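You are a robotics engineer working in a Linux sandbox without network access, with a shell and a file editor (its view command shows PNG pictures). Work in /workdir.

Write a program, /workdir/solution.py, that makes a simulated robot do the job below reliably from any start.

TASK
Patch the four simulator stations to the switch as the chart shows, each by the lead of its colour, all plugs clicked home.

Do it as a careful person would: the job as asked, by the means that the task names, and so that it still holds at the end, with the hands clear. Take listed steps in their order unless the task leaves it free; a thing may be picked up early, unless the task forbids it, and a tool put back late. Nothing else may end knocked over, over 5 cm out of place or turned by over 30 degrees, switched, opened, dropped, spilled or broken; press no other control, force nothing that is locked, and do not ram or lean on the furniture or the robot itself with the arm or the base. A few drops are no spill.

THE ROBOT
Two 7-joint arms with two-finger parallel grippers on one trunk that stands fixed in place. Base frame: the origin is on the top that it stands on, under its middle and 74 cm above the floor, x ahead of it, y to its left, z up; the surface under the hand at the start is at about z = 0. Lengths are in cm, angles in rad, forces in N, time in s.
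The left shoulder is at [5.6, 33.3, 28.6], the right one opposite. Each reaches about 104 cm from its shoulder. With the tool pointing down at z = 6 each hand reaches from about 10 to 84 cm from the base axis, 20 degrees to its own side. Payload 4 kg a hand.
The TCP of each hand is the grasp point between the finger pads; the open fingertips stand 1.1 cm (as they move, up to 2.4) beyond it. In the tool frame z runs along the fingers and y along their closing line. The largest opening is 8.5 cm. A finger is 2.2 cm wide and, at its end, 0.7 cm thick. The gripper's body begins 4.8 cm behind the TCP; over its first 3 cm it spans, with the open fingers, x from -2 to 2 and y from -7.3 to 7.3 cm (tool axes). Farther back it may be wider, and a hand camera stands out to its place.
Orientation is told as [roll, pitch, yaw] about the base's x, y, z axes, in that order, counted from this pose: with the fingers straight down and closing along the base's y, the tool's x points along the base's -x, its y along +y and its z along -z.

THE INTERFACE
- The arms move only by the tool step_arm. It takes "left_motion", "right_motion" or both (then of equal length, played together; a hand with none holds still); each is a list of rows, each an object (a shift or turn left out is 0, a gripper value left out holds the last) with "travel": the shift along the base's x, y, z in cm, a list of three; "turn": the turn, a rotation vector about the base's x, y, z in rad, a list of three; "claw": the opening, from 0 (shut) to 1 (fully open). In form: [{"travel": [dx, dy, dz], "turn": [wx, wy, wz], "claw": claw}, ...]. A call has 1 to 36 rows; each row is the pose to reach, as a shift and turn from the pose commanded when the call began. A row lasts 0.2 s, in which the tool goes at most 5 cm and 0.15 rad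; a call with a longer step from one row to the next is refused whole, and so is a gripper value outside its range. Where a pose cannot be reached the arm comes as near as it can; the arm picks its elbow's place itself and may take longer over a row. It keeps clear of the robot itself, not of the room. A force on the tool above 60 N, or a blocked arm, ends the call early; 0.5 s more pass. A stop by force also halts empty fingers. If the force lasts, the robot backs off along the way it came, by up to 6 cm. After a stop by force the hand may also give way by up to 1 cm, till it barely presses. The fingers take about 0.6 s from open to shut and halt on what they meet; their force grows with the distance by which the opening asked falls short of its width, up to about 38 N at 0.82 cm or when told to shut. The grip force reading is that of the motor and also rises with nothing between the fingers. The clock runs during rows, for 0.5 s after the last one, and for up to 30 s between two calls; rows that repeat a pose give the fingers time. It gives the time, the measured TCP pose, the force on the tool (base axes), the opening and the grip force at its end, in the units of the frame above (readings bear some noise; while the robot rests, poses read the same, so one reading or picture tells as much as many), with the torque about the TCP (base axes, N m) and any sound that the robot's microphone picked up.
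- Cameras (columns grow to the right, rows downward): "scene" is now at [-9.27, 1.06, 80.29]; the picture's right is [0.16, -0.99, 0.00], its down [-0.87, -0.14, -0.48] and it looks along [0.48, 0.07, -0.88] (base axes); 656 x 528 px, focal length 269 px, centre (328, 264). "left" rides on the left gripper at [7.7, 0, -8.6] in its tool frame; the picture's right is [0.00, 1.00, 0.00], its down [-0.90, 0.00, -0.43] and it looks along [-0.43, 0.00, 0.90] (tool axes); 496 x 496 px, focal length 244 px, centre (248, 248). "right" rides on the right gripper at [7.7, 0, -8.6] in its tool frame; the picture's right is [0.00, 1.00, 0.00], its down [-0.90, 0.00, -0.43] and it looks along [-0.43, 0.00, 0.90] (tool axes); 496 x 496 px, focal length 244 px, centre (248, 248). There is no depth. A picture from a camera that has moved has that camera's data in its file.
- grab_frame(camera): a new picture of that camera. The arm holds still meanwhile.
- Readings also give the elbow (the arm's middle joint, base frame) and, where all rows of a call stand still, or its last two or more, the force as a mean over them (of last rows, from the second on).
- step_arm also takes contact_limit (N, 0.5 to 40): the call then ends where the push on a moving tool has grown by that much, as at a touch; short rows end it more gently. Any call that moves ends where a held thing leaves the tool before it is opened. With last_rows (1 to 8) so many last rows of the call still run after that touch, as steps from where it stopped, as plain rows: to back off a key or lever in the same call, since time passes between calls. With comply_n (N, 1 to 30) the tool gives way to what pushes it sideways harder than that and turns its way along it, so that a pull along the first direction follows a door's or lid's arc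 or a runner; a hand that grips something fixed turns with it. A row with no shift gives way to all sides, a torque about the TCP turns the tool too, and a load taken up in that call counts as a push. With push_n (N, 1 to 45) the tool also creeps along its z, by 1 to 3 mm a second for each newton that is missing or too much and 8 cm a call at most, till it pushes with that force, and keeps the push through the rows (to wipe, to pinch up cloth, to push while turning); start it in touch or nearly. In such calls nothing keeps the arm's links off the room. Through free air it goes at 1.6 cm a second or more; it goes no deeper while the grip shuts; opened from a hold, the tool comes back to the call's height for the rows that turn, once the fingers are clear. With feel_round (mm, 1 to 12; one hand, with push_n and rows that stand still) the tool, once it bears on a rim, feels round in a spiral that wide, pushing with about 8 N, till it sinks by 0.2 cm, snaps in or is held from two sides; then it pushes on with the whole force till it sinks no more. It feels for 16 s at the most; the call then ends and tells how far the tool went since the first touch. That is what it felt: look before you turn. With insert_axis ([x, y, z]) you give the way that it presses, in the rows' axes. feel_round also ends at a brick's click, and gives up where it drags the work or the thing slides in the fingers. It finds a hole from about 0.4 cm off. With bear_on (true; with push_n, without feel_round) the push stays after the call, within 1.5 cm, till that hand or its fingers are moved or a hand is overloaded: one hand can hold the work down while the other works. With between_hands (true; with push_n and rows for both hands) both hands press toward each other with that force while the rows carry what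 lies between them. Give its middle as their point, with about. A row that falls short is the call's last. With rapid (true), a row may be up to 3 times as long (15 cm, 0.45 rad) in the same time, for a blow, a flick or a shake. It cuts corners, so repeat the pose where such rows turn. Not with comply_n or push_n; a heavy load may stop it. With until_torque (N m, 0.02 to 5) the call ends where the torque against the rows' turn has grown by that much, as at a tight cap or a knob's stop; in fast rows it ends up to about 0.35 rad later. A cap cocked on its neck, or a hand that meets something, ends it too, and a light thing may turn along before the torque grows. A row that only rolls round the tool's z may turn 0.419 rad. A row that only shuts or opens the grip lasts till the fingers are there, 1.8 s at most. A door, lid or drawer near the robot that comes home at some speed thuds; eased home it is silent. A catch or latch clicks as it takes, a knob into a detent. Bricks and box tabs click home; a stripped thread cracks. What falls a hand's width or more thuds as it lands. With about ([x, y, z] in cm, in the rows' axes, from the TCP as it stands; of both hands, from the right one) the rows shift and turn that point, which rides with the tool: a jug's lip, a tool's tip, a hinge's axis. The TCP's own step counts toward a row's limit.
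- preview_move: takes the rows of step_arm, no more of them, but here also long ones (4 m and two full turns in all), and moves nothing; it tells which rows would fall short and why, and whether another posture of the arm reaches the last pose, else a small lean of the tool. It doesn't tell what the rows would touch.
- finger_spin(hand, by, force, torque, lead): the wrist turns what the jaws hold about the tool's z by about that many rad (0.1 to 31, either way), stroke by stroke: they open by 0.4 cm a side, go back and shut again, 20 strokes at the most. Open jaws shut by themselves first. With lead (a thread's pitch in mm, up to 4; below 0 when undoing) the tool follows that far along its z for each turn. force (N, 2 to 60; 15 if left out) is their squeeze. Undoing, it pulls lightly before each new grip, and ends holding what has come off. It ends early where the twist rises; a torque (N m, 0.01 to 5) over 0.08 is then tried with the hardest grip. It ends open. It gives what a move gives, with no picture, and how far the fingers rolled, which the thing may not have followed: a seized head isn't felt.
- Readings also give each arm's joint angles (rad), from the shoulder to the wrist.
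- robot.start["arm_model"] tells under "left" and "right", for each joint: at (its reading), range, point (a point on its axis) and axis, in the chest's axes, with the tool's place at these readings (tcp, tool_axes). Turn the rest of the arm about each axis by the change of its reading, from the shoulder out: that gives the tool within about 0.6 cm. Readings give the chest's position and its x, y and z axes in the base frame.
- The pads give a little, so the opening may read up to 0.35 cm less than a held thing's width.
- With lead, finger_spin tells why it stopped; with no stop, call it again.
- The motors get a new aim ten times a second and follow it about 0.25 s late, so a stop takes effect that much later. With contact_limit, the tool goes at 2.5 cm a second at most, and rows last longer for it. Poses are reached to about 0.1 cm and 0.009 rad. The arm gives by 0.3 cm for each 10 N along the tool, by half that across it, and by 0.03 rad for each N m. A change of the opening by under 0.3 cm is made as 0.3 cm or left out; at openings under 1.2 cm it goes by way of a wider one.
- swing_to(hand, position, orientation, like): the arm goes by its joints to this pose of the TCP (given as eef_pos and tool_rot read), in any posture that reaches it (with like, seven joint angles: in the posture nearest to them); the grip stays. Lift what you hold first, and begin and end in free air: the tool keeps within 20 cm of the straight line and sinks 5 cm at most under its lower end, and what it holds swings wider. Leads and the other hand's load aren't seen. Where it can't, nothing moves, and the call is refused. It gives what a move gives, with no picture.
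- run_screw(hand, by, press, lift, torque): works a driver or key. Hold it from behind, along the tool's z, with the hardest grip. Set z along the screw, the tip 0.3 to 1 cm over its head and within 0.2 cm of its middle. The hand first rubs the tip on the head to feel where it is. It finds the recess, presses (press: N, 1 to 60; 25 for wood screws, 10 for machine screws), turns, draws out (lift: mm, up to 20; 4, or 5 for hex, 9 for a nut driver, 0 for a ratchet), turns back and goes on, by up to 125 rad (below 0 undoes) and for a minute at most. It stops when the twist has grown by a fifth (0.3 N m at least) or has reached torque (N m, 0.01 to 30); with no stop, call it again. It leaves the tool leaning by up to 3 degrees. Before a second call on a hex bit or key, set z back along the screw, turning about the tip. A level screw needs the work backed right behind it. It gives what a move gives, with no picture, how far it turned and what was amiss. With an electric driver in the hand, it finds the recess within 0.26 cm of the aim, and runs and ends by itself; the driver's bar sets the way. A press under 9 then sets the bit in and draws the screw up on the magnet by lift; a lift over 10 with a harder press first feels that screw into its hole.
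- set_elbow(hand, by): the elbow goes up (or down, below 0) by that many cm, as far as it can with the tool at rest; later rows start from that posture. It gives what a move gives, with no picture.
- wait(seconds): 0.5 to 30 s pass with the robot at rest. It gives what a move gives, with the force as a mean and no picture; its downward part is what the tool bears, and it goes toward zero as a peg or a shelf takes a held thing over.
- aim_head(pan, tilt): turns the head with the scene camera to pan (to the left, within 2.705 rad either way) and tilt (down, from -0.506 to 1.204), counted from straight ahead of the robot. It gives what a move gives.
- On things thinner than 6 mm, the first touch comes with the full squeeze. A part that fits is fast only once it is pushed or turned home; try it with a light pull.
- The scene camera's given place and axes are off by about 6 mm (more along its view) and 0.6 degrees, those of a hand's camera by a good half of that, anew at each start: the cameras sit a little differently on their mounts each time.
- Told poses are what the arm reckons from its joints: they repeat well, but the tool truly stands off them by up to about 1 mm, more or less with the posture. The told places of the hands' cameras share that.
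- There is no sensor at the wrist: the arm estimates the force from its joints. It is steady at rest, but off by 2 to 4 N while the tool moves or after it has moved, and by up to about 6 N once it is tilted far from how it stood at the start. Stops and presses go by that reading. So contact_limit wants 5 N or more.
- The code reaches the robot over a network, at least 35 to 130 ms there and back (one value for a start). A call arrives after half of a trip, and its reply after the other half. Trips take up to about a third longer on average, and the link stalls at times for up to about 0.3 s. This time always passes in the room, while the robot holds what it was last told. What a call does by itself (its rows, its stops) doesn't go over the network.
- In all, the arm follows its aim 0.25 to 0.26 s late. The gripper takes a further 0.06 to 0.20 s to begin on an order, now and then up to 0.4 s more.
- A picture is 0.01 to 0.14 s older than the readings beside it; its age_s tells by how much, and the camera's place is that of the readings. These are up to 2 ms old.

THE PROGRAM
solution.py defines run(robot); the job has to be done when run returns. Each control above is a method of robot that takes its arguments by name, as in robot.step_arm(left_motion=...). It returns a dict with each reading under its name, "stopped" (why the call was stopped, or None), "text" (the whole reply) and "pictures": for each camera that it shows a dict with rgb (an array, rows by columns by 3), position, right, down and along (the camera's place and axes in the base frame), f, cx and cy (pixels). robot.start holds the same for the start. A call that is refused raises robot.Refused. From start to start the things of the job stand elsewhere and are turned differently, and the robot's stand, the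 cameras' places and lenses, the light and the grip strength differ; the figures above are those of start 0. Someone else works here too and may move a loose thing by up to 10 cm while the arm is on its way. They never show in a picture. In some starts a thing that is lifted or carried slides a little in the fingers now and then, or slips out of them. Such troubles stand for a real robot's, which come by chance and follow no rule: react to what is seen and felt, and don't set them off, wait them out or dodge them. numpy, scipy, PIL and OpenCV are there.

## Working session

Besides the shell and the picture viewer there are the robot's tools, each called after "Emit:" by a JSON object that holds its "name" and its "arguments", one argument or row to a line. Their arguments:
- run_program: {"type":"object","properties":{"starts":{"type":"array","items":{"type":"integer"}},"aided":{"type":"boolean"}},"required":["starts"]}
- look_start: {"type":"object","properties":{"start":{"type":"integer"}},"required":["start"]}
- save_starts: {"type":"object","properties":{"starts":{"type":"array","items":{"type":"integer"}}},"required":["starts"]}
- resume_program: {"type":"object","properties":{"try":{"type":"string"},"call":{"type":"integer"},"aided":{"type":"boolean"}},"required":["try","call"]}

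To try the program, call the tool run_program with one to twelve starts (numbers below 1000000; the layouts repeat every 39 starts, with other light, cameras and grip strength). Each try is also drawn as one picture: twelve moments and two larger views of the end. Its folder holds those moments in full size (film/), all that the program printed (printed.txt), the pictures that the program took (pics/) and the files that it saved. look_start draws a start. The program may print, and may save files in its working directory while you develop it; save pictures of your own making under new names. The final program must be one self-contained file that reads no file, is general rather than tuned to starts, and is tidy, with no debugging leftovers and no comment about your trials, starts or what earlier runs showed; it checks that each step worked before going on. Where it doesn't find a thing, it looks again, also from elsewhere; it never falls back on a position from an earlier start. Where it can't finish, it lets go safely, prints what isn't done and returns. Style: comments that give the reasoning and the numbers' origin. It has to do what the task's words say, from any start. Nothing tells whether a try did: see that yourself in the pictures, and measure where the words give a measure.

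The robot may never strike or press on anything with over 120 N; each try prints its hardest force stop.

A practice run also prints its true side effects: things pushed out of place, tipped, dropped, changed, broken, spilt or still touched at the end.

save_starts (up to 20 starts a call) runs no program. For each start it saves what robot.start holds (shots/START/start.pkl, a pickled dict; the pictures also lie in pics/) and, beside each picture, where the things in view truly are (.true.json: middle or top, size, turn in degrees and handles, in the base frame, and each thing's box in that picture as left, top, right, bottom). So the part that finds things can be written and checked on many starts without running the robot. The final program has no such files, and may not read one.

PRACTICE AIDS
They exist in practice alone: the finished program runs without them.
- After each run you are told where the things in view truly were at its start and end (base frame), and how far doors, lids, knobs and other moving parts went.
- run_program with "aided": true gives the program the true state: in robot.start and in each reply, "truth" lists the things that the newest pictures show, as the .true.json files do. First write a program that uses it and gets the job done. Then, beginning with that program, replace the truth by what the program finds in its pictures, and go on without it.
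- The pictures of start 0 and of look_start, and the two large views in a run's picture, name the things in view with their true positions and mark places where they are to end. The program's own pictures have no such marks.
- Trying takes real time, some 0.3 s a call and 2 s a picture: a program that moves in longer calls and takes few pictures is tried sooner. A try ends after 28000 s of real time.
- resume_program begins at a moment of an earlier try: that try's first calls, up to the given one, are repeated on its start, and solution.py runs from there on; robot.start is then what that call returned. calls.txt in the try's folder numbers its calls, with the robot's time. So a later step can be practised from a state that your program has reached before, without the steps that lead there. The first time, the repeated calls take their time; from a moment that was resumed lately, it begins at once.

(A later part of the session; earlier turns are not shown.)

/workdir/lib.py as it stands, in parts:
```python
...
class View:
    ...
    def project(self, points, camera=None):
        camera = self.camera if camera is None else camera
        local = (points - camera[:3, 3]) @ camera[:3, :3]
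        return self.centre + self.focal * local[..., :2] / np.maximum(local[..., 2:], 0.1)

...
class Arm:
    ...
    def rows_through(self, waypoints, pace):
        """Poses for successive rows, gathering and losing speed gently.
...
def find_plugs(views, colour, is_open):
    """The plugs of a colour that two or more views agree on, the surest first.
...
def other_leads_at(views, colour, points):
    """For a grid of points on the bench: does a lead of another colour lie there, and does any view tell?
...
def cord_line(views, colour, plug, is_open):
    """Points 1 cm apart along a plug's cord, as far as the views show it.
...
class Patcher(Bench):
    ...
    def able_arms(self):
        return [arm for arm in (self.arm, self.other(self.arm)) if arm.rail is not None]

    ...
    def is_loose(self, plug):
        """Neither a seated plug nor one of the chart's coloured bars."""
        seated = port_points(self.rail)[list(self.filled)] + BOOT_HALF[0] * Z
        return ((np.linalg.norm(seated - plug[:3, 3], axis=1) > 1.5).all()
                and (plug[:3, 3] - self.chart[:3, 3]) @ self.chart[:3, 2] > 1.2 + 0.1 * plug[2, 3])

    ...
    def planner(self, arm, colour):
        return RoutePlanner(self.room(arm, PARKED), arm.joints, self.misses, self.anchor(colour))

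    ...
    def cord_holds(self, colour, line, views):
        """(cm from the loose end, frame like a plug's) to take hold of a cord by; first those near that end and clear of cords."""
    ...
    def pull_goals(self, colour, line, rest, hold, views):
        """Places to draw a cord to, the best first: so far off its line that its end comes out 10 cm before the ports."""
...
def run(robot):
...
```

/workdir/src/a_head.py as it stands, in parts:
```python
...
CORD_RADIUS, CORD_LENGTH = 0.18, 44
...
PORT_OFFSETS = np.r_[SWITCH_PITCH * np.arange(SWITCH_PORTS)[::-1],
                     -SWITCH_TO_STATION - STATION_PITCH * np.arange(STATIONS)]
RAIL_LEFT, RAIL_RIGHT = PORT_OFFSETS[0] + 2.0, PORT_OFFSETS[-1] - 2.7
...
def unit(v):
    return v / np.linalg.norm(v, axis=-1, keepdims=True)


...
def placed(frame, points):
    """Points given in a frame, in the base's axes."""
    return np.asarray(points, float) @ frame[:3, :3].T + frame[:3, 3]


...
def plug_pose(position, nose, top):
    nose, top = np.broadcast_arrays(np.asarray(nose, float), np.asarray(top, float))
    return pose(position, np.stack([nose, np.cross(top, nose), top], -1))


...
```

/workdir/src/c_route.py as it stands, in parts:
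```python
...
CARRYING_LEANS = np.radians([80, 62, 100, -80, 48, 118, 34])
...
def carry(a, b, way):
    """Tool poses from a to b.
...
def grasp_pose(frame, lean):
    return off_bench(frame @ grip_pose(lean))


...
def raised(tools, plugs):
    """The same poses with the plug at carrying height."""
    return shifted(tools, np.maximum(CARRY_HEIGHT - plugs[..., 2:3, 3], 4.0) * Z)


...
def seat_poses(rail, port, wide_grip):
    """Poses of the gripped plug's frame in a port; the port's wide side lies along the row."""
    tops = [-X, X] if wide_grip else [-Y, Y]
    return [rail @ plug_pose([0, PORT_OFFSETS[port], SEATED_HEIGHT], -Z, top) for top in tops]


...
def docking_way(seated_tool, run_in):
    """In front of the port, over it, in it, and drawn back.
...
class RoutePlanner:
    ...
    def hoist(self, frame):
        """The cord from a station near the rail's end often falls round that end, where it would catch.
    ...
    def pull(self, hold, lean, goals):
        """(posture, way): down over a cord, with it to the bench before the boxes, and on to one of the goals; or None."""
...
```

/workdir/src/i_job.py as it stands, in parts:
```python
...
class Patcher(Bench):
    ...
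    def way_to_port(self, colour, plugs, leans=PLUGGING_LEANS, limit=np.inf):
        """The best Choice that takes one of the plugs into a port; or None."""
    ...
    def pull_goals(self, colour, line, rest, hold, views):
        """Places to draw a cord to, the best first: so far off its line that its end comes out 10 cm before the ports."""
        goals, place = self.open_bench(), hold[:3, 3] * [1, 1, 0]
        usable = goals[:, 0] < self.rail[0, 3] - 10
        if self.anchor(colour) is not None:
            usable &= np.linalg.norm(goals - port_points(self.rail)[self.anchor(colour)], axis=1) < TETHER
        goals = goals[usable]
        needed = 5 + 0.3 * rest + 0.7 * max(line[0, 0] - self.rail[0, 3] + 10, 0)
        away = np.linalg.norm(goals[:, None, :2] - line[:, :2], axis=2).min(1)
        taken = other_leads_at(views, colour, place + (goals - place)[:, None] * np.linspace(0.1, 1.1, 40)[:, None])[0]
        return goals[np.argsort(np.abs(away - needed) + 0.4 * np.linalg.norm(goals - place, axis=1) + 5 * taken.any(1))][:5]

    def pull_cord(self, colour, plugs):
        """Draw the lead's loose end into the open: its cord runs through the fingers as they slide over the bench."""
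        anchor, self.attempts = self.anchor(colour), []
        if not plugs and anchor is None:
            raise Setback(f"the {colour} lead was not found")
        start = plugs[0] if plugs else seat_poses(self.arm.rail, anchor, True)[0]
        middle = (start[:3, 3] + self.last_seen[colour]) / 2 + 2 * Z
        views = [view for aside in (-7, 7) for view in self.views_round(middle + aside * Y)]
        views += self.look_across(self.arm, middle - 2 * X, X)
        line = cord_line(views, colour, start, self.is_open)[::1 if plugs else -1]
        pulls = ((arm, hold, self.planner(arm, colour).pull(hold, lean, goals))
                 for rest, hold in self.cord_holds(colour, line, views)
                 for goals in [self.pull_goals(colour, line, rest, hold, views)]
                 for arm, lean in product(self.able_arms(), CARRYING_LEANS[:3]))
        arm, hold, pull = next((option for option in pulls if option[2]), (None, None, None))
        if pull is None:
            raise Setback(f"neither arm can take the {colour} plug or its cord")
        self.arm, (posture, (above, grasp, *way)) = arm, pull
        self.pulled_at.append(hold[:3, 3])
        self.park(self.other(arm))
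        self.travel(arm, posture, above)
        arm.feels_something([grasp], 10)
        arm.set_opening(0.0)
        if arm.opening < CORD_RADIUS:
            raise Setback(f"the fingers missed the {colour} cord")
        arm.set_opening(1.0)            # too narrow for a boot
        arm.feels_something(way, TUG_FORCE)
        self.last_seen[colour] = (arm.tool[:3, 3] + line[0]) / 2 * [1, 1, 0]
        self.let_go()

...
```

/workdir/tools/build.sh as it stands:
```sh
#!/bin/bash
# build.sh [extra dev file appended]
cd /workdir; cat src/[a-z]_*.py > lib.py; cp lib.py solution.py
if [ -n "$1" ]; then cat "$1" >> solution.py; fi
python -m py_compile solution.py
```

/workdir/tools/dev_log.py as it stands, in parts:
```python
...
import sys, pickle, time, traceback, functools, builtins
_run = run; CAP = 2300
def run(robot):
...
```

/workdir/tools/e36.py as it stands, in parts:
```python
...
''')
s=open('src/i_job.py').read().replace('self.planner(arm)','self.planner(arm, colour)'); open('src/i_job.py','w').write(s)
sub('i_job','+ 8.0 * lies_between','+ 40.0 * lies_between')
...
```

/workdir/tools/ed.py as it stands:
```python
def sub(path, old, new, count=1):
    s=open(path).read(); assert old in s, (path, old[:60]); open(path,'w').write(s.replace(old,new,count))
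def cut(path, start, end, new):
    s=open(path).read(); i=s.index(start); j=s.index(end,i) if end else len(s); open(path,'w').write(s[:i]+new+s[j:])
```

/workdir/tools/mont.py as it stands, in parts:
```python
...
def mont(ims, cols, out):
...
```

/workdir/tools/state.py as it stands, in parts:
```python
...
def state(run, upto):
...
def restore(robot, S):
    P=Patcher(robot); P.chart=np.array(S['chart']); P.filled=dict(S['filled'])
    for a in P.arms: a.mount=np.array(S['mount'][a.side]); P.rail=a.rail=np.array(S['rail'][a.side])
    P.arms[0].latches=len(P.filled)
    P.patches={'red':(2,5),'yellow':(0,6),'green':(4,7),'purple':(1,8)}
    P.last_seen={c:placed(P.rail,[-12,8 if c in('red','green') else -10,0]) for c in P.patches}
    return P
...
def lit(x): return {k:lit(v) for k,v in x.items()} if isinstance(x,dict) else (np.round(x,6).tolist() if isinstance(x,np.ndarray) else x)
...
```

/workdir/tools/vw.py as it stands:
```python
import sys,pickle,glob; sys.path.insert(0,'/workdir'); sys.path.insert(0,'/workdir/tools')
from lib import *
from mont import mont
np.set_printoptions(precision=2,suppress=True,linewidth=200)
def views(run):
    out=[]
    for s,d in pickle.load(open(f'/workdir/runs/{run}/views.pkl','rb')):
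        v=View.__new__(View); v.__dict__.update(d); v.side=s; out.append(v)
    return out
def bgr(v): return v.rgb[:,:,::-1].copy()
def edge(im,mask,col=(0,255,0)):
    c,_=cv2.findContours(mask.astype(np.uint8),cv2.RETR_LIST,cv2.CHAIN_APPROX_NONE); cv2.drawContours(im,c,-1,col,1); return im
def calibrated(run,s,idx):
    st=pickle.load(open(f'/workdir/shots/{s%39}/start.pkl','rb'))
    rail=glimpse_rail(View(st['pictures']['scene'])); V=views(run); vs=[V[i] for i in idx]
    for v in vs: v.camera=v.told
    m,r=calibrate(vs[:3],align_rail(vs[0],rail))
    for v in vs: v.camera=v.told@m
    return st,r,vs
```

```bash
cd /workdir/tools && cat > t_pull.py <<'E'
from state import *
import time, lib
class R: pass
def go(run,call,idx,colour,seen=None):
    st,V,S=state(run,call); r=R(); r.start=st; P=restore(r,lit(S)); V=views(run)
    if run.endswith('15'): P.filled.pop(6,None)
    vs=[V[i-1] for i in idx]
    plugs=[f.pose for f in find_plugs(vs,colour,P.is_open) if P.is_loose(f.pose)]
    print(run,P.filled,[p[:3,3].round(1) for p in plugs])
    anchor=P.anchor(colour)
    start=plugs[0] if plugs else seat_poses(P.arm.rail,anchor,True)[0]
    t=time.time()
    line=cord_line(vs,colour,start,P.is_open)[::1 if plugs else -1]
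    print(len(line),line[::5].round(1).tolist())
    holds=P.cord_holds(colour,line,vs); print(len(holds),time.time()-t)
    n=0
    for rest,hold in holds:
        goals=P.pull_goals(colour,line,rest,hold,vs)
        for arm,lean in product(P.able_arms(),CARRYING_LEANS[:3]):
            n+=1
            p=P.planner(arm,colour).pull(hold,lean,goals)
            if p: break
        if p: break
    print(n,time.time()-t,arm.side,lean,rest,hold[:3,3],hold[:3,0],p and [w[:3,3].round(1).tolist() for w in p[1]])
    ims=[]
    for v in vs[-4:]:
        im=bgr(v).copy()
        for q in v.project(line): cv2.circle(im,tuple(int(round(x)) for x in q),1,(255,0,0),-1)
        if p: cv2.polylines(im,[np.int32(v.project(np.array([placed(w,[0,0,2.4]) for w in p[1][1:]])))],False,(0,0,0),1)
        ims.append(im[20:400])
    return ims
ims=go('035_start15',470,range(116,121),'yellow')+go('035_start22',630,range(173,176),'green')+go('035_start28',430,range(97,100),'green')
mont(ims,4,'/workdir/v/a.png')
E
python t_pull.py
```

```text
035_start15 {2: 'red', 5: 'red', 0: 'yellow'} []
41 [[40.7, -3.4, 6.4], [37.1, -0.2, 6.7], [32.8, 2.0, 6.6], [31.3, 4.9, 3.4], [33.4, 8.8, 4.3], [34.8, 11.8, 8.0], [36.1, 16.1, 10.3], [36.8, 20.7, 12.0], [36.6, 24.6, 9.7]]
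110 7.261499643325806
61 7.444551229476929 right 1.3962634015954636 3 [38.73 -1.2   6.45] [-0.78  0.62  0.1 ] [[39.2, -1.6, 12.6], [39.2, -1.6, 8.6], [28.1, -1.6, 8.6], [28.1, -1.6, 2.7], [22.3, -7.7, 2.7]]
035_start22 {5: 'red', 2: 'red', 6: 'yellow', 0: 'yellow'} [array([15.6, 17.5,  1. ])]
41 [[15.9, 19.8, 0.7], [16.5, 24.7, 0.3], [17.2, 29.6, 0.2], [17.2, 34.6, 0.2], [18.7, 39.2, 0.5], [22.4, 37.6, 0.2], [21.7, 32.7, 0.2], [20.6, 27.9, 0.2], [19.2, 23.1, 0.3]]
74 2.1926584243774414
1 2.2527737617492676 right 1.3962634015954636 2 [16.14 21.6  -1.33] [ 0.13  0.99 -0.09] [[16.1, 21.4, 13.0], [16.1, 21.4, 2.6], [16.1, 21.4, 2.6], [16.1, 21.4, 2.6], [12.8, 14.6, 2.6]]
035_start28 {2: 'red', 5: 'red', 6: 'yellow', 0: 'yellow'} [array([ 6.8, 12.6,  0.8]), array([7.5, 9.7, 0.7])]
41 [[7.2, 14.9, 0.6], [8.3, 19.7, 0.3], [10.2, 24.3, 0.2], [12.9, 28.4, 0.3], [17.0, 30.8, 0.2], [18.8, 27.1, 0.2], [15.6, 23.4, 0.2], [12.6, 19.4, 0.2], [10.1, 15.1, 0.3]]
74 2.3506078720092773
1 2.399945020675659 right 1.3962634015954636 2 [ 7.55 16.73 -1.27] [ 0.19  0.98 -0.06] [[7.5, 16.5, 13.0], [7.5, 16.5, 2.6], [7.5, 16.5, 2.6], [7.5, 16.5, 2.6], [16.7, 15.5, 2.6]]
```

View /workdir/v/a.png

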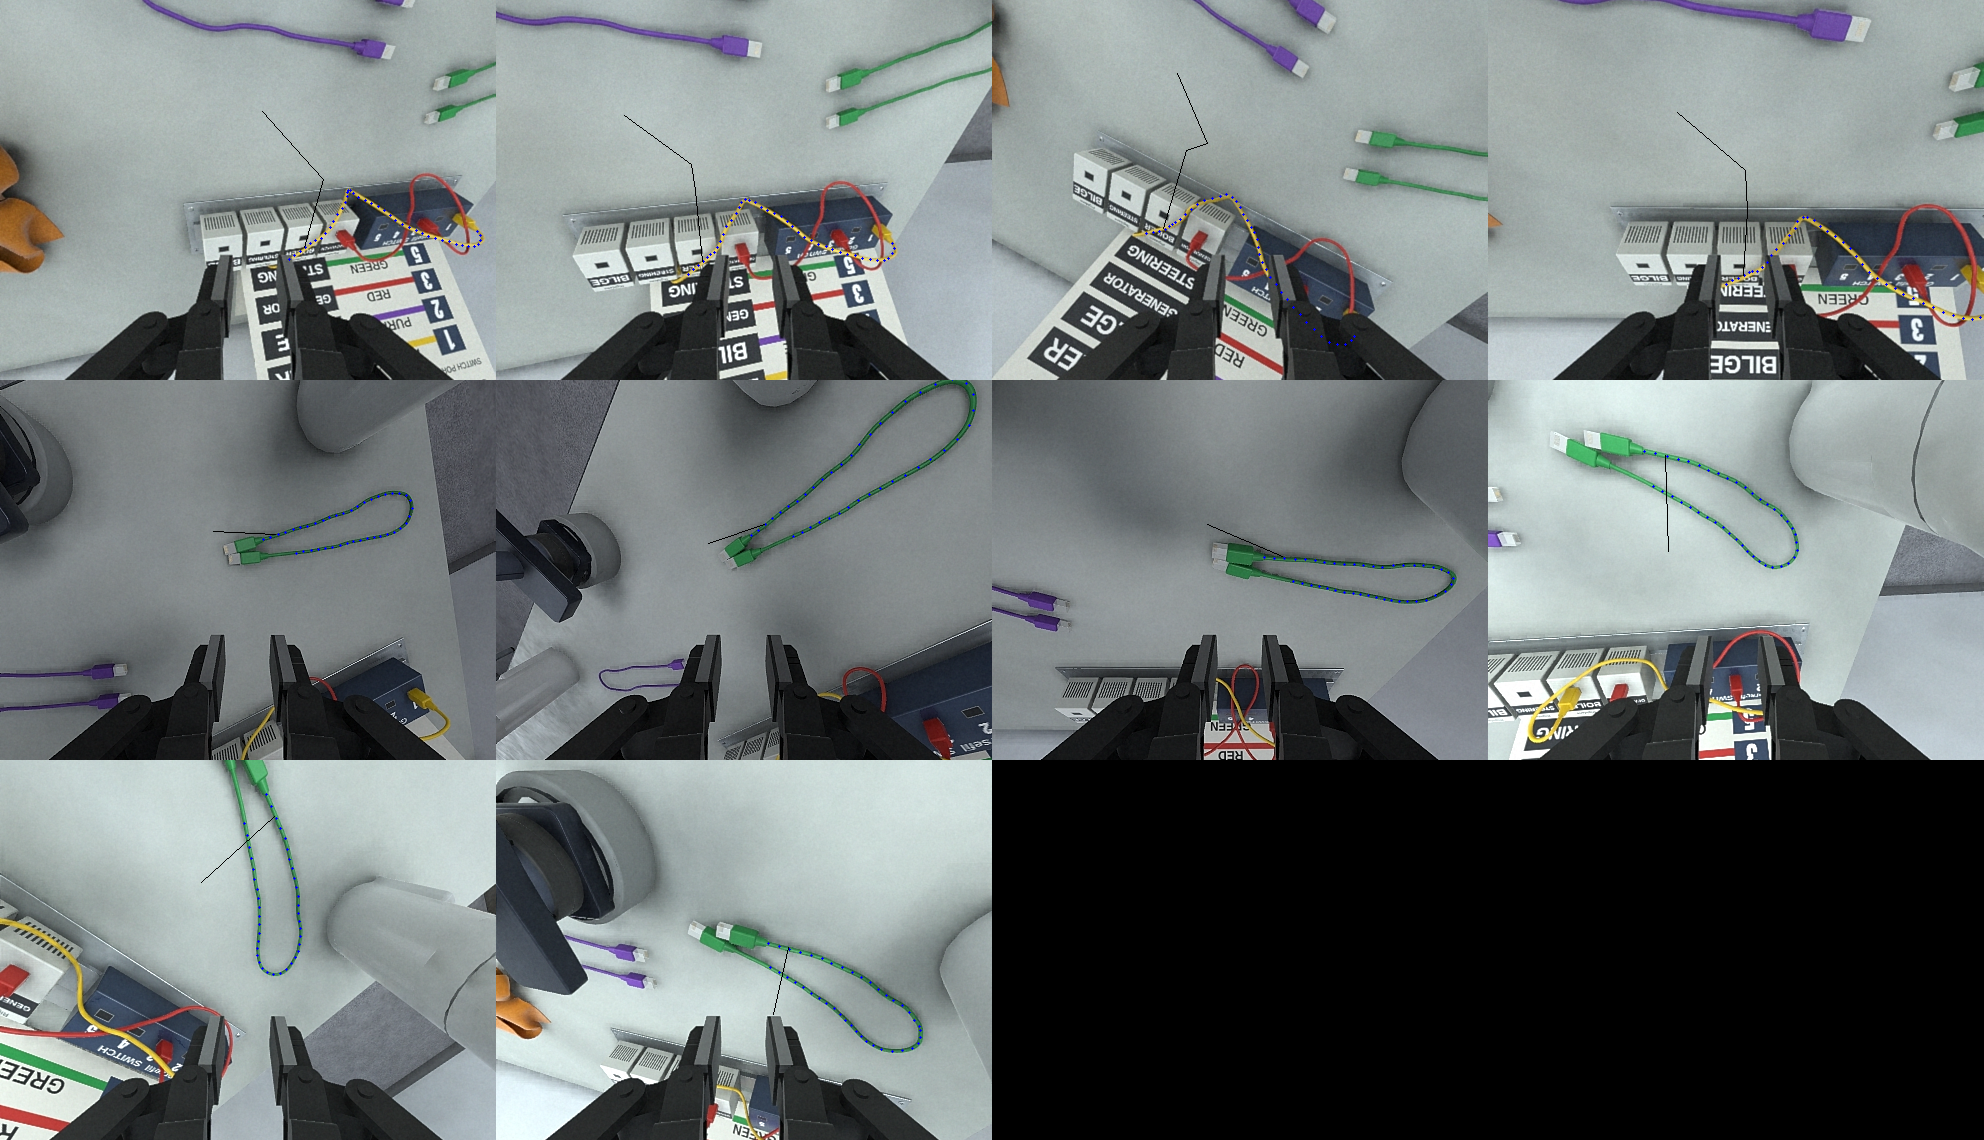

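```bash
cd /workdir && cat > tools/e37.py <<'E'
from ed import *
sub('src/i_job.py','''        taken = other_leads_at(views, colour, place + (goals - place)[:, None] * np.linspace(0.1, 1.1, 40)[:, None])[0]
        return goals[np.argsort(np.abs(away - needed) + 0.4 * np.linalg.norm(goals - place, axis=1) + 5 * taken.any(1))][:5]
''','''        ways = place + (goals - place)[:, None] * np.linspace(0.1, 1.1, 40)[:, None]
        crossed = other_leads_at(views, colour, ways)[0]
        for point in line[rest + 6:]:
            crossed |= np.linalg.norm(ways - point, axis=2) < 1
        return goals[np.argsort(np.abs(away - needed) + 0.4 * np.linalg.norm(goals - place, axis=1) + 6 * crossed.any(1))][:5]
''')
sub('src/i_job.py','start = plugs[0] if plugs else','start = plugs[len(self.pulled_at) % len(plugs)] if plugs else')
E
PYTHONPATH=tools python tools/e37.py && tools/build.sh && cd tools && cat > t_hoist.py <<'E'
from state import *
import time, lib
class R: pass
run='035_start15'
st,V,S=state(run,470); r=R(); r.start=st; P=restore(r,lit(S))
for filled,colour,plug in (({2:'red',5:'red',6:'yellow'},'yellow',plug_pose([27,-12,0.65],unit(np.array([0.3,1,0])),Z)),
   ({2:'red',5:'red',6:'yellow',0:'yellow',4:'green',7:'green',8:'purple'},'purple',plug_pose([22,-5,0.65],unit(np.array([0.3,1,0])),Z)),
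   ({2:'red',5:'red',6:'yellow',0:'yellow',7:'green'},'green',plug_pose([22,12,0.65],unit(np.array([0.1,-1,0])),Z))):
    P.filled=filled; t=time.time()
    P.misses=[seat_poses(P.rail,1,False)[0]]
    C=P.way_to_port(colour,[plug]); r=C.route
    print(colour,time.time()-t,C.cost,C.arm.side,r.port,np.degrees(r.lean),r.way,r.awkward,P.planner(C.arm,colour).hoist(plug))
    above=raised(grasp_pose(r.frame,r.lean),r.frame)
    w=carry(above,docking_way(grasp_pose(r.goal,r.lean),r.run_in)[0],r.way)
    print([x[:3,3].round(1).tolist() for x in w])
    a=C.arm; a.tool=above; a.joints=r.posture; print(len(a.rows_through(w,1.0)), len(a.rows_through(carry(above,w[-1],r.way*[1,1,0]),1.0)))
print(PORT_OFFSETS-RAIL_RIGHT, CORD_LENGTH/3)
E
python t_hoist.py
```

```text
yellow 1.4687645435333252 19.62851467006378 left 0 -62.0 [ 0.3   0.7  13.82] 0 23.02648109419058
[[26.7, -13.1, 25.2], [27.9, -5.1, 25.0], [29.0, 2.9, 23.4], [30.2, 10.9, 17.6], [31.4, 18.9, 12.5], [32.6, 26.9, 10.2]]
27 21
purple 2.3701138496398926 16.625305877670257 right 1 70.0 [-4.34  0.   21.24] 0 21.23513919229573
[[22.7, -6.1, 32.9], [24.2, -0.6, 32.5], [25.7, 4.9, 30.0], [27.2, 10.3, 21.2], [28.8, 15.8, 13.4], [30.3, 21.2, 9.9]]
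46 44
green 1.9701447486877441 11.004084348652718 right 4 70.0 [-1.67 -0.7   7.09] 0 11.820308464057723
[[21.9, 12.8, 18.5], [23.6, 12.5, 18.2], [25.3, 12.1, 17.2], [26.9, 11.7, 14.1], [28.6, 11.4, 11.3], [30.3, 11.0, 9.9]]
26 23
[40.3 36.9 33.5 30.1 26.7 19.5 13.9  8.3  2.7] 14.666666666666666
```

```bash
cd /workdir && tools/build.sh tools/dev_log.py && sed -i 's/CAP = 2300/CAP = 520/' solution.py
```

```text
(no output)
```

Emit:
{"name": "run_program", "arguments": {
  "starts": [15,33,27],
  "aided": true
}}

```text
start 15: the program ran to its end; ended at 523 s after 248 calls; force stops 0; side effects: none; picture: runs/036_start15/film.png
truly, at the start (base frame, cm): red patch lead middle [26.5, 25.2, 0.3]; red network plug middle [24.8, 11.6, 0.7], turned -178.0 degrees; red network plug middle [29.0, 11.8, 0.7], turned -178.0 degrees; yellow patch lead middle [29.4, -12.2, 0.3]; yellow network plug middle [25.9, 1.1, 0.7], turned 6.0 degrees; yellow network plug middle [30.1, 1.5, 0.7], turned 6.0 degrees; green patch lead middle [17.0, 29.9, 0.3]; green network plug middle [18.7, 16.3, 0.7], turned -164.0 degrees; green network plug middle [22.8, 17.5, 0.7], turned -164.0 degrees; purple patch lead middle [12.3, -8.6, 0.3]; purple network plug middle [11.7, 5.1, 0.7], turned -6.0 degrees; purple network plug middle [15.9, 4.6, 0.7], turned -6.0 degrees; patch chart middle [55.7, 11.0, 13.3], turned -92.0 degrees
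truly, at the end (base frame, cm): red patch lead middle [35.1, 16.2, 7.8]; red network plug middle [36.7, 3.8, 6.8], turned 90.0 degrees; red network plug middle [36.7, 17.8, 6.8], turned 91.0 degrees; yellow patch lead middle [38.9, 11.4, 15.5]; yellow network plug middle [36.7, 24.6, 6.8], turned 89.0 degrees; yellow network plug middle [36.7, -1.8, 6.8], turned 89.0 degrees; green patch lead middle [16.9, 29.9, 0.3]; green network plug middle [18.7, 16.4, 0.7], turned -161.0 degrees; green network plug middle [22.8, 17.5, 0.7], turned -164.0 degrees; purple patch lead middle [12.3, -8.6, 0.3]; purple network plug middle [11.7, 5.1, 0.7], turned -6.0 degrees; purple network plug middle [15.9, 4.6, 0.7], turned -6.0 degrees; patch chart middle [55.7, 11.0, 13.3], turned -92.0 degrees
 523.2 #249 v60 END filled [0, 2, 5, 6] setbacks 3

start 33: the program ran to its end; ended at 531 s after 230 calls; force stops 0; side effects: net lead yellow a is still touched; picture: runs/036_start33/film.png
truly, at the start (base frame, cm): red patch lead middle [26.9, 29.6, 0.3]; red network plug middle [25.4, 16.0, 0.7], turned -177.0 degrees; red network plug middle [29.6, 16.2, 0.7], turned -177.0 degrees; yellow patch lead middle [26.3, -15.0, 0.4]; yellow network plug middle [25.8, -1.4, 0.7], turned -8.0 degrees; yellow network plug middle [29.9, -1.7, 0.7], turned -6.0 degrees; green patch lead middle [19.8, 33.1, 0.3]; green network plug middle [17.0, 19.7, 0.7], turned 177.0 degrees; green network plug middle [21.2, 19.5, 0.7], turned 177.0 degrees; purple patch lead middle [23.9, -13.0, 0.4]; purple network plug middle [18.2, -0.8, 0.7], turned 8.0 degrees; purple network plug middle [22.1, 0.7, 0.7], turned 17.0 degrees; patch chart middle [55.7, 7.4, 13.3],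 turned -92.0 degrees
truly, at the end (base frame, cm): red patch lead middle [35.1, 16.2, 7.6]; red network plug middle [36.7, 3.8, 6.8], turned 90.0 degrees; red network plug middle [36.7, 17.8, 6.8], turned 91.0 degrees; yellow patch lead middle [34.0, 8.9, 8.3]; yellow network plug middle [35.9, 24.7, 8.5], turned 90.0 degrees; yellow network plug middle [36.7, -1.7, 6.8], turned 90.0 degrees; green patch lead middle [19.8, 33.1, 0.3]; green network plug middle [17.0, 19.7, 0.7], turned 177.0 degrees; green network plug middle [21.2, 19.5, 0.7], turned 177.0 degrees; purple patch lead middle [27.7, 7.0, 3.0]; purple network plug middle [14.4, 3.9, 0.7], turned 117.0 degrees; purple network plug middle [17.3, 6.4, 0.7], turned 114.0 degrees; patch chart middle [55.7, 7.4, 13.3], turned -92.0 degrees; small spray bottle middle [31.6, -57.0, 5.0], turned -90.0 degrees; lens brush middle [24.9, -57.0, 4.8], turned -90.0 degrees; swab tube middle [38.3, -57.0, 4.0], turned -90.0 degrees
 530.5 #231 v62 END filled [2, 5, 6] setbacks 2

start 27: the program ran to its end; ended at 525 s after 264 calls; force stops 0; side effects: none; picture: runs/036_start27/film.png
truly, at the start (base frame, cm): red patch lead middle [28.6, 31.2, 0.3]; red network plug middle [26.6, 17.7, 0.7], turned -180.0 degrees; red network plug middle [30.8, 17.7, 0.7], turned -180.0 degrees; yellow patch lead middle [28.7, -11.8, 0.4]; yellow network plug middle [26.8, 1.2, 0.7], turned -3.0 degrees; yellow network plug middle [30.5, 2.2, 0.7], turned -1.0 degrees; green patch lead middle [16.5, 24.7, 0.3]; green network plug middle [15.8, 11.0, 0.7], turned -174.0 degrees; green network plug middle [19.9, 11.5, 0.7], turned -174.0 degrees; purple patch lead middle [22.2, -10.1, 0.4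]; purple network plug middle [14.5, 1.7, 0.7], turned 26.0 degrees; purple network plug middle [18.4, 2.6, 0.7], turned 28.0 degrees; patch chart middle [56.7, 1.3, 13.3], turned -90.0 degrees
truly, at the end (base frame, cm): red patch lead middle [34.9, 16.0, 7.2]; red network plug middle [36.7, 3.8, 6.7], turned 90.0 degrees; red network plug middle [36.7, 17.8, 6.7], turned 90.0 degrees; yellow patch lead middle [32.6, -9.4, 4.9]; yellow network plug middle [24.8, 3.9, 0.7], turned 27.0 degrees; yellow network plug middle [36.7, -1.8, 6.8], turned 90.0 degrees; green patch lead middle [16.5, 24.6, 0.3]; green network plug middle [15.8, 11.0, 0.7], turned -174.0 degrees; green network plug middle [19.8, 11.2, 0.7], turned -175.0 degrees; purple patch lead middle [24.7, -8.2, 0.5]; purple network plug middle [14.6, 1.5, 0.7], turned 35.0 degrees; purple network plug middle [17.9, 3.3, 0.7], turned 35.0 degrees; small spray bottle middle [31.6, -57.0, 5.0], turned -90.0 degrees; lens brush middle [24.9, -57.0, 4.8], turned -90.0 degrees; swab tube middle [38.3, -57.0, 4.0], turned -90.0 degrees; teal caddy middle [28.4, -72.5, 1.4], turned -90.0 degrees
 524.7 #265 v62 END filled [2, 5, 6] setbacks 3
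```

```bash
cd /workdir; python tools/att.py 036; grep -h "CRASH\|SETBACK\|onward_route" runs/036_*/log.txt | cut -c1-200
```

```text
== 036_start15 [36.6, 11.05]
  70 v15 red (-8,13) h-87 p0 r0 T0 r-62 p2F w1.45 OK
 132 v23 red (-13,13) h-127 p-0 r0 T0 l38 p5F
 154 v25 red (-13,13) h-124 p-12 r90 T0 l38 p5R w1.33 OK
 211 v33 yel (-6,1) h95 p0 r0 T0 l46/-0.26 p6F w1.56 OK
 292 v41 yel (-11,0) h116 p-0 r90 T0 l62 p0L w1.33 OK
 392 v49 gre (-14,18) h-74 p0 r-0 T0 r70 p4F
 423 v52 gre (-14,18) h-73 p-0 r0 T0 r70 p4F PREVIEW
 457 v55 gre (-18,17) h-73 p-0 r0 T0 r-62/-0.26 p4F w1.48 ASKEW
 491 v60 gre (-14,18) h-72 p0 r0 T0 r62/-0.13 p4F | (-18,17) h-71 p0 r0 T0 r80 spot(-22,14) PREVIEW
== 036_start27 [36.73, 10.95]
  68 v15 red (-6,18) h-89 p-0 r0 T0 r70/0.26 p2F w1.51 ASKEW
 114 v20 red (-6,18) h-90 p-0 r0 T0 r70/0.26 p2F w1.51 ASKEW
 157 v25 red (-6,18) h-91 p-0 r0 T0 r62/0.26 p2F | (-6,18) h-91 p-0 r0 T0 r80/0.26 spot(-15,7) w1.51 laid
 206 v30 red (-14,7) h-118 p-0 r0 T0 r62 p2F w1.40 est(-0.1,-0.1,0.2) NOSNAP OK
 302 v38 red (-15,9) h-124 p-0 r-0 T0 l38 p5F
 330 v41 red (-15,9) h-124 p-0 r0 T0 l38 p5F w1.40 OK
 388 v49 yel (-6,1) h92 p6 r0 T0 l54/-0.26 p6F w1.51 ASKEW
 432 v54 yel (-6,1) h89 p-0 r0 T0 l38/-0.26 p6F w1.44 OK
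 509 v62 yel (-12,3) h101 p-0 r90 T0 l62 p0L
== 036_start33 [36.61, 11.13]
 103 v21 red (-7,17) h-86 p-0 r0 T0 r-62 p2F w1.40 OK
 168 v29 red (-12,17) h-128 p-0 r0 T0 l38 p5F
 195 v31 red (-12,17) h-126 p-11 r90 T0 l38 p5R w1.33 est(-0.3,-0.2,0.6) OFFPORT
 266 v38 red (-10,16) h-159 p-6 r90 T0 r-62/0.13 p5R | (-10,16) h-159 p-6 r90 T0 l80 spot(-15,14) w1.40 laid
 315 v43 red (-15,14) h-165 p-0 r-0 T0 l46 p5F w1.40 OK
 392 v51 yel (-7,-2) h83 p-0 r-0 T0 l46/-0.13 p6F w1.40 OK
 484 v59 yel (-13,3) h108 p-0 r90 T4 l-54 p0L w1.27
  82.5 #49 v17 onward_route port 2 seat[-1. -0.] run 4.0 way[-1.61  0.7   0.  ] (0.1s)
 168.4 #92 v27 onward_route port 5 seat[-0. -1.] run 4.0 way[0.64 0.   0.  ] (0.0s)
 249.2 #133 v35 onward_route port 6 seat[-1.  0.] run 4.0 way[1.36 0.   0.  ] (0.1s)
 316.4 #165 v43 onward_route port 0 seat[0. 1.] run 1.0 way[-0.47 -0.7  14.6 ] (0.2s)
 437.6 #208 v52 SETBACK in grip : the right arm can't follow the route for the green plug  mis 0.14/0.10
 474.4 #228 v57 SETBACK in onward_route : the fingers closed to 1.48 cm, not squarely on the green boot  mis 0.12/0.10
 509.5 #244 v60 SETBACK in grip : the right arm can't follow the route for the green plug  mis 0.10/0.08
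  92.4 #49 v17 SETBACK in onward_route : the fingers closed to 1.51 cm, not squarely on the red boot  mis 0.11/0.07
 134.3 #72 v22 SETBACK in onward_route : the fingers closed to 1.48 cm, not squarely on the red boot  mis 0.11/0.06
 222.8 #112 v32 onward_route port 2 seat[-1.  0.] run 4.0 way[-1.07  0.    0.  ] (0.1s)
 349.7 #181 v43 onward_route port 5 seat[-1. -0.] run 4.0 way[-0.96  0.    0.  ] (0.0s)
 409.1 #212 v51 SETBACK in onward_route : the fingers closed to 1.48 cm, not squarely on the yellow boot  mis 0.11/0.04
 463.1 #237 v56 onward_route port 6 seat[-1. -0.] run 4.0 way[1.46 0.   0.  ] (0.1s)
  49.0 #24 v9 SETBACK in study_chart : the chart could not be read  nofit
 117.9 #62 v23 onward_route port 2 seat[-1. -0.] run 1.0 way[-1.62  0.7   0.  ] (0.1s)
 212.3 #106 v33 onward_route port 5 seat[-0. -1.] run 4.0 way[0.65 0.   0.  ] (0.0s)
 236.6 #114 v36 SETBACK in push_home : the red plug has missed its port  mis 0.14/0.07
 338.1 #154 v45 onward_route port 5 seat[-1.  0.] run 4.0 way[-0.28  0.    0.  ] (0.1s)
 427.7 #189 v53 onward_route port 6 seat[-1.  0.] run 4.0 way[ 1.62 -0.7   0.  ] (0.1s)
 507.0 #227 v61 onward_route port 0 seat[0. 1.] run 1.0 way[-0.29 -0.7  13.84] (0.1s)
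```

```bash
cd /workdir && for r in 033 034 035 036; do python tools/att.py $r > /tmp/att_$r.txt; echo $r $(grep -c " w1" /tmp/att_$r.txt) askew $(grep -c ASKEW /tmp/att_$r.txt) preview $(grep -c PREVIEW /tmp/att_$r.txt); done; grep -h "/-\?0\.[0-9]* p[0-9]" /tmp/att_035.txt /tmp/att_034.txt | grep " w1" | cut -c1-120; grep -h -B3 -A3 "PREVIEW" runs/036_start15/log.txt | cut -c1-330
```

```text
033 210 askew 8 preview 9
034 4 askew 0 preview 0
035 201 askew 14 preview 9
036 18 askew 4 preview 2
 423 v52 yel (-12,-0) h102 p-1 r-22 T0 r30/0.13 p0F | (-12,-0) h102 p-1 r-22 T0 l80/-0.30 spot(-15,3) w1.40 laid
 494 v60 yel (-15,3) h114 p-5 r44 T0 r30/0.41 p0F w1.36 est(0.3,-0.4,1.0) OFFPORT
 594 v67 yel (-21,-1,z1.2) h117 p-21 r-0 T15 r24/0.24 p0F w1.44 OFFPORT
 707 v78 yel (-22,-2,z1.6) h99 p-17 r15 T19 l30/0.25 p0B | (-22,-2,z1.6) h99 p-17 r15 T19 l62/0.25 spot(-15,3) ref w1.27
1141 v122 pur (-13,-8) h146 p0 r90 T0 r38/-0.41 p1R | (-13,-8) h146 p0 r90 T0 r80 spot(-18,-0) w1.27 laid
1259 v132 pur (-17,2) h-175 p2 r31 T0 r38/0.41 p1F w1.40 plug_in-touch
1330 v138 pur (-18,2) h-157 p1 r41 T0 r30/0.41 p1F | (-18,2) h-157 p1 r41 T0 r62/0.41 spot(-22,-0) w1.44 laid
1376 v143 pur (-22,0) h-149 p1 r40 T0 r30/0.41 p1F w1.44 LEFT
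1608 v172 pur (-8,17,z1.2) h29 p-6 r132 T2 r-54/0.41 p1R w1.48 ASKEW
1650 v177 pur (-8,17,z1.1) h35 p-17 r140 T12 r30/-0.39 p1F w1.33 CLASS
1766 v190 pur (-9,17) h48 p-5 r60 T10 r-54/-0.41 p1R w1.33 plug_in-touch
1821 v196 pur (-9,16) h31 p-13 r55 T11 r38/-0.40 p1R w1.33 plug_in-touch
1880 v201 pur (-9,16) h17 p-1 r61 T0 r30/-0.41 p1R | (-9,16) h17 p-1 r61 T0 r80/-0.41 spot(-12,7) w1.33 plug_in-touch
1944 v206 pur (-9,16) h23 p3 r37 T0 r38/0.41 p1F | (-9,16) h23 p3 r37 T0 r80/0.41 spot(-12,7) w1.92 ASKEW
2040 v217 pur (-9,16) h24 p0 r70 T0 r-54/-0.30 p1R w1.33 plug_in-touch
2093 v223 pur (-9,16) h22 p1 r63 T0 r38/-0.41 p1R w1.27 plug_in-touch
2197 v232 pur (-14,13,z1.4) h-151 p26 r154 T-26 l62/0.37 p1L | (-14,13,z1.4) h-151 p26 r154 T-26 l80/-0.27 spot(-12,7) w
2256 v237 pur (-14,13,z1.5) h-153 p30 r-21 T-26 l70/0.22 p1L | (-14,13,z1.5) h-153 p30 r-21 T-26 l80/-0.22 spot(-12,7) w
 359 v45 red (-6,9) h-89 p-0 r0 T0 r46/0.26 p5F w1.40 est(0.5,0.1,0.6) OK
 576 v66 yel (-7,1) h105 p0 r0 T0 r46/-0.26 p6F w1.40 OK
  80 v15 red (-8,22) h-95 p-0 r0 T0 r70/0.13 p5F w1.44 CLASS
 148 v23 red (-8,22) h-96 p-0 r0 T0 l24/0.41 p5F | (-8,22) h-96 p-0 r0 T0 l80 spot(-12,19) w1.55 OK
 226 v31 red (-9,27) h-142 p0 r0 T0 l54/0.13 p2L w1.40 CLASS
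 343 v41 red (-14,29) h-162 p-10 r-0 T12 l24/0.40 p2B | (-14,29) h-162 p-10 r-0 T12 l62 spot(-12,22) w1.40 laid
 464 v49 red (-10,23) h-128 p-10 r0 T12 l24/0.40 p2B | (-10,23) h-128 p-10 r0 T12 l100/-0.13 spot(-11,15) w1.44 lay_down
 838 v84 yel (-7,7) h99 p-0 r-0 T0 l62/-0.13 p6F w1.44 OK
1413 v135 yel (-11,12) h124 p-0 r-0 T0 r30/-0.26 p0F | (-11,12) h124 p-0 r-0 T0 r80 spot(-12,19) w1.40 OK
1971 v192 pur (-7,-2) h-113 p-0 r0 T0 l54/0.26 p8F w1.44 OK
 232 v33 yel (-6,1) h96 p0 r0 T0 l46/-0.26 p6F w1.51 ASKEW
 337 v43 yel (-7,1) h95 p-0 r0 T0 l-48/-0.26 p6F | (-7,1) h95 p-0 r0 T0 l80/-0.13 spot(-15,-0) w1.48 laid
1627 v259 gre (-14,18) h-73 p-0 r0 T0 r-62/-0.13 p4F w1.45 est(-0.3,0.1,0.9) OFFPORT
1868 v286 gre (-14,15) h168 p5 r113 T-5 r62/0.41 p7R | (-14,15) h168 p5 r113 T-5 l80/0.41 spot(-12,21) w1.28 laid
 430 v51 yel (-12,-6) h127 p-0 r-0 T0 r30/-0.26 p0F w1.32 CLASS
 266 v38 red (-15,15) h-116 p-4 r25 T0 l24/0.41 p5F w1.47 ASKEW
 304 v42 red (-15,14) h-120 p-1 r40 T0 l24/0.41 p5F | (-15,14) h-120 p-1 r40 T0 l80/-0.41 spot(-12,10) w1.44 laid
 956 v106 yel (-5,4,z3.1) h114 p-40 r-10 T42 r38/-0.13 p6F w1.41 est(-0.3,-0.1,1.2) OFFPORT tug tug tug tug
 288 v37 yel (-8,-1) h99 p0 r-0 T0 l46/-0.13 p6F w1.44 est(0.5,0.2,0.5) OK
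 139 v23 red (-6,16) h-99 p-0 r0 T0 r70/0.13 p5F | (-6,16) h-99 p-0 r0 T0 r80/0.13 spot(-12,12) w1.45 laid
 195 v32 red (-11,12,z2.1) h-120 p-9 r28 T0 r62/0.40 p5F w1.51 ASKEW
 323 v53 red (-11,12,z1.6) h-121 p-9 r18 T0 r54/0.29 p5F w1.45 CLASS
 785 v105 yel (-7,-1) h87 p0 r-0 T0 l-48/-0.13 p6F | (-7,-1) h87 p0 r-0 T0 l80 spot(-8,5) w1.39 laid
 887 v113 yel (-8,5) h99 p-0 r-0 T0 r46/-0.13 p6F w1.45 OK
 991 v124 yel (-14,3) h131 p-0 r-0 T0 r30/-0.13 p0F w1.33 CLASS
 286 v36 yel (-7,-2) h101 p0 r-0 T0 l62/-0.13 p6F w1.48 ASKEW
 334 v41 yel (-7,-2) h102 p-0 r0 T0 l-48/-0.26 p6F w1.39 OK
 882 v95 pur (-8,11) h-127 p0 r90 T0 r62/0.13 p8R w1.45 CLASS
 958 v103 pur (-8,11) h-126 p0 r0 T0 l62/0.13 p8F w1.39 est(-0.8,0.5,1.4) OFFPORT
1046 v111 pur (-8,11) h-123 p0 r0 T0 l70/0.13 p8F | (-8,11) h-123 p0 r0 T0 l80 spot(-15,14) w1.39 laid
 263 v34 red (-13,15) h-119 p-4 r103 T1 l46/-0.26 p5R | (-13,15) h-119 p-4 r103 T1 l100/-0.13 spot(-8,12) w1.40 CLASS
 330 v42 red (-13,15) h-119 p-11 r90 T2 l38/-0.25 p5R | (-13,15) h-119 p-11 r90 T2 l100 spot(-8,12) w1.36 CLASS
 844 v91 yel (-13,3) h138 p-14 r-8 T13 r24/-0.14 p0F | (-13,3) h138 p-14 r-8 T13 r80/-0.14 spot(-11,8) w1.40 OK
 934 v99 gre (-25,13) h-100 p0 r-0 T0 r70/-0.26 p4F w1.52 ASKEW
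1037 v114 gre (-25,12) h-99 p0 r0 T0 r-62/-0.41 p4F w1.60 ASKEW
1215 v141 gre (-25,12) h-99 p0 r0 T0 r-62/-0.41 p4F w1.60 ASKEW
1257 v146 gre (-25,12) h-99 p0 r0 T0 r62/-0.41 p4F w1.60 ASKEW
1399 v168 gre (-25,12) h-99 p-0 r0 T0 r62/-0.41 p4F w1.60 ASKEW
1575 v195 gre (-25,12) h-99 p-0 r0 T0 r62/-0.41 p4F w1.60 ASKEW
1701 v208 pur (-17,-2) h85 p-0 r-0 T0 l-48/0.13 p8F w1.44 est(0.0,-0.4,0.7) OK
2064 v236 pur (-22,-3,z1.4) h122 p-13 r49 T13 l-62/-0.40 p1R | (-22,-3,z1.4) h122 p-13 r49 T13 l80/0.40 spot(-11,-2) w1.
 106 v16 red (-7,46) h-81 p0 r0 T0 l30/0.26 p2B w1.39 OK
 299 v35 yel (-6,28) h83 p0 r0 T0 r38/-0.13 p6F w1.45 OK
 394 v46 yel (-11,29) h128 p-0 r-0 T0 l38/-0.13 p0F w1.33 >p0L OK
 255 v37 yel (-7,-2) h83 p0 r-0 T0 l46/-0.13 p6F w1.43 NOSNAP OK
 817 v91 pur (-19,5) h-157 p-5 r-11 T4 r30/-0.19 p1F | (-19,5) h-157 p-5 r-11 T4 r80/-0.19 spot(-19,0) w1.33 CLASS back_
 917 v101 pur (-20,5) h-160 p-5 r-11 T5 r24/0.13 p1F | (-20,5) h-160 p-5 r-11 T5 r80/-0.20 spot(-19,0) w1.33 laid
1500 v156 pur (-16,6) h-87 p2 r83 T0 r-54/-0.13 p1R | (-16,6) h-87 p2 r83 T0 r62/-0.13 spot(-22,4) w1.33 est(-0.2,-0.5,1
1577 v164 pur (-16,7) h-92 p1 r77 T0 r-54/-0.22 p1R | (-16,7) h-92 p1 r77 T0 r62/-0.22 spot(-15,0) w1.33 est(-0.0,0.2,1.
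1728 v180 pur (-20,6) h-85 p1 r82 T0 r-54/-0.14 p1R w1.33 est(-0.0,0.2,1.5) OFFPORT
1806 v188 pur (-19,7) h-92 p1 r63 T0 r-54/-0.41 p1R | (-19,7) h-92 p1 r63 T0 r80/-0.41 spot(-19,0) w1.33 est(-0.5,-0.4,1
1895 v196 pur (-18,7) h-92 p-0 r65 T0 r-54/-0.41 p1R | (-18,7) h-92 p-0 r65 T0 r80/-0.41 spot(-12,4) w1.33 est(-0.0,0.2,
1982 v204 pur (-18,8) h-92 p1 r77 T0 r-48/-0.22 p1R | (-18,8) h-92 p1 r77 T0 r80/-0.22 spot(-12,4) w1.33 est(-0.1,-0.6,1
2109 v220 pur (-20,10) h-132 p-2 r54 T0 r-54/-0.41 p1R w1.33 est(-0.2,-0.5,1.1) OFFPORT
2247 v233 pur (-19,10) h-121 p-1 r63 T0 r-54/-0.41 p1R | (-19,10) h-121 p-1 r63 T0 r80/-0.41 spot(-19,4) w1.33 est(-1.0,
 266 v36 red (-15,15) h-125 p-0 r41 T0 l30/0.41 p5F w1.44 est(0.4,0.8,1.0) OFFPORT
 344 v44 red (-15,16,z1.4) h-157 p-14 r40 T15 l38/0.39 p5F w1.41
 392.1 #192 v49 way_to_port right plug[23. 18.] port 4 lean 70 roll -0.00 cost 12.3 [-1. -0.] way[ 4.43 -0.7   0.  ] (1.6s)
 423.0 #205 v52 look_for green right ['[18.44 17.01  0.68] nose[ 0.29 -0.96 -0.  ] roll0', '[22.48 18.18  0.67] nose[ 0.29 -0.96 -0.  ] roll0'] T[(array([18.7, 16.3,  0.7]), -164, 90, 1.3), (array([22.8, 17.5,  0.7]), -164, 90, 1.3)] (2.4s)
 423.0 #205 v52 way_to_port right plug[22. 18.] port 4 lean 70 roll 0.00 cost 9.6 [-1. -0.] way[ 4.41 -0.7   0.  ] (1.6s)
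 437.6 #208 v52 PREVIEW right hand would fall short: row 6, 7, 8, 9, 10, 11 (row 6: the arm would meet the robot's body; short by 0.9 cm and 2.025 rad; another posture of the arm reaches the last pose)
 437.6 #208 v52 SETBACK in grip : the right arm can't follow the route for the green plug  mis 0.14/0.10
 441.6 #210 v52 withdraw to [22.23 18.92 18.04] (0.0s)
 457.3 #217 v55 look_for green right ['[18.47 17.05  0.68] nose[ 0.29 -0.96 -0.  ] roll0', '[22.52 18.24  0.67] nose[ 0.3  -0.95 -0.  ] roll0'] T[(array([18.7, 16.3,  0.7]), -164, 90, 1.3), (array([22.8, 17.5,  0.7]), -164, 90, 1.3)] (1.8s)
--
 491.4 #240 v60 look_for green right ['[18.49 17.07  0.65] nose[ 0.33 -0.94  0.  ] roll0', '[22.53 18.19  0.65] nose[ 0.3  -0.95  0.  ] roll0'] T[(array([18.7, 16.4,  0.7]), -161, 90, 1.3), (array([22.8, 17.5,  0.7]), -164, 90, 1.3)] (2.1s)
 491.4 #240 v60 way_to_port right plug[23. 18.] port 4 lean 62 roll -0.13 cost 14.0 [-1. -0.] way[ 4.38 -0.7   0.  ] (1.6s)
 491.4 #240 v60 way_to_spot right plug[18. 17.] port None lean 80 roll 0.00 cost 8.8 [14.6  13.83  0.65] nose[-0. -1.  0.] roll0 way[-0.34  0.    0.  ] (1.5s)
 509.5 #244 v60 PREVIEW right hand would fall short: row 6, 7, 8, 9, 10, 11 (row 6: the arm would meet the robot's body; short by 0.7 cm and 1.606 rad; another posture of the arm reaches the last pose)
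 509.5 #244 v60 SETBACK in grip : the right arm can't follow the route for the green plug  mis 0.10/0.08
 513.6 #247 v60 withdraw to [20.44 19.34 14.72] (0.0s)
 523.2 #249 v60 CAP
```

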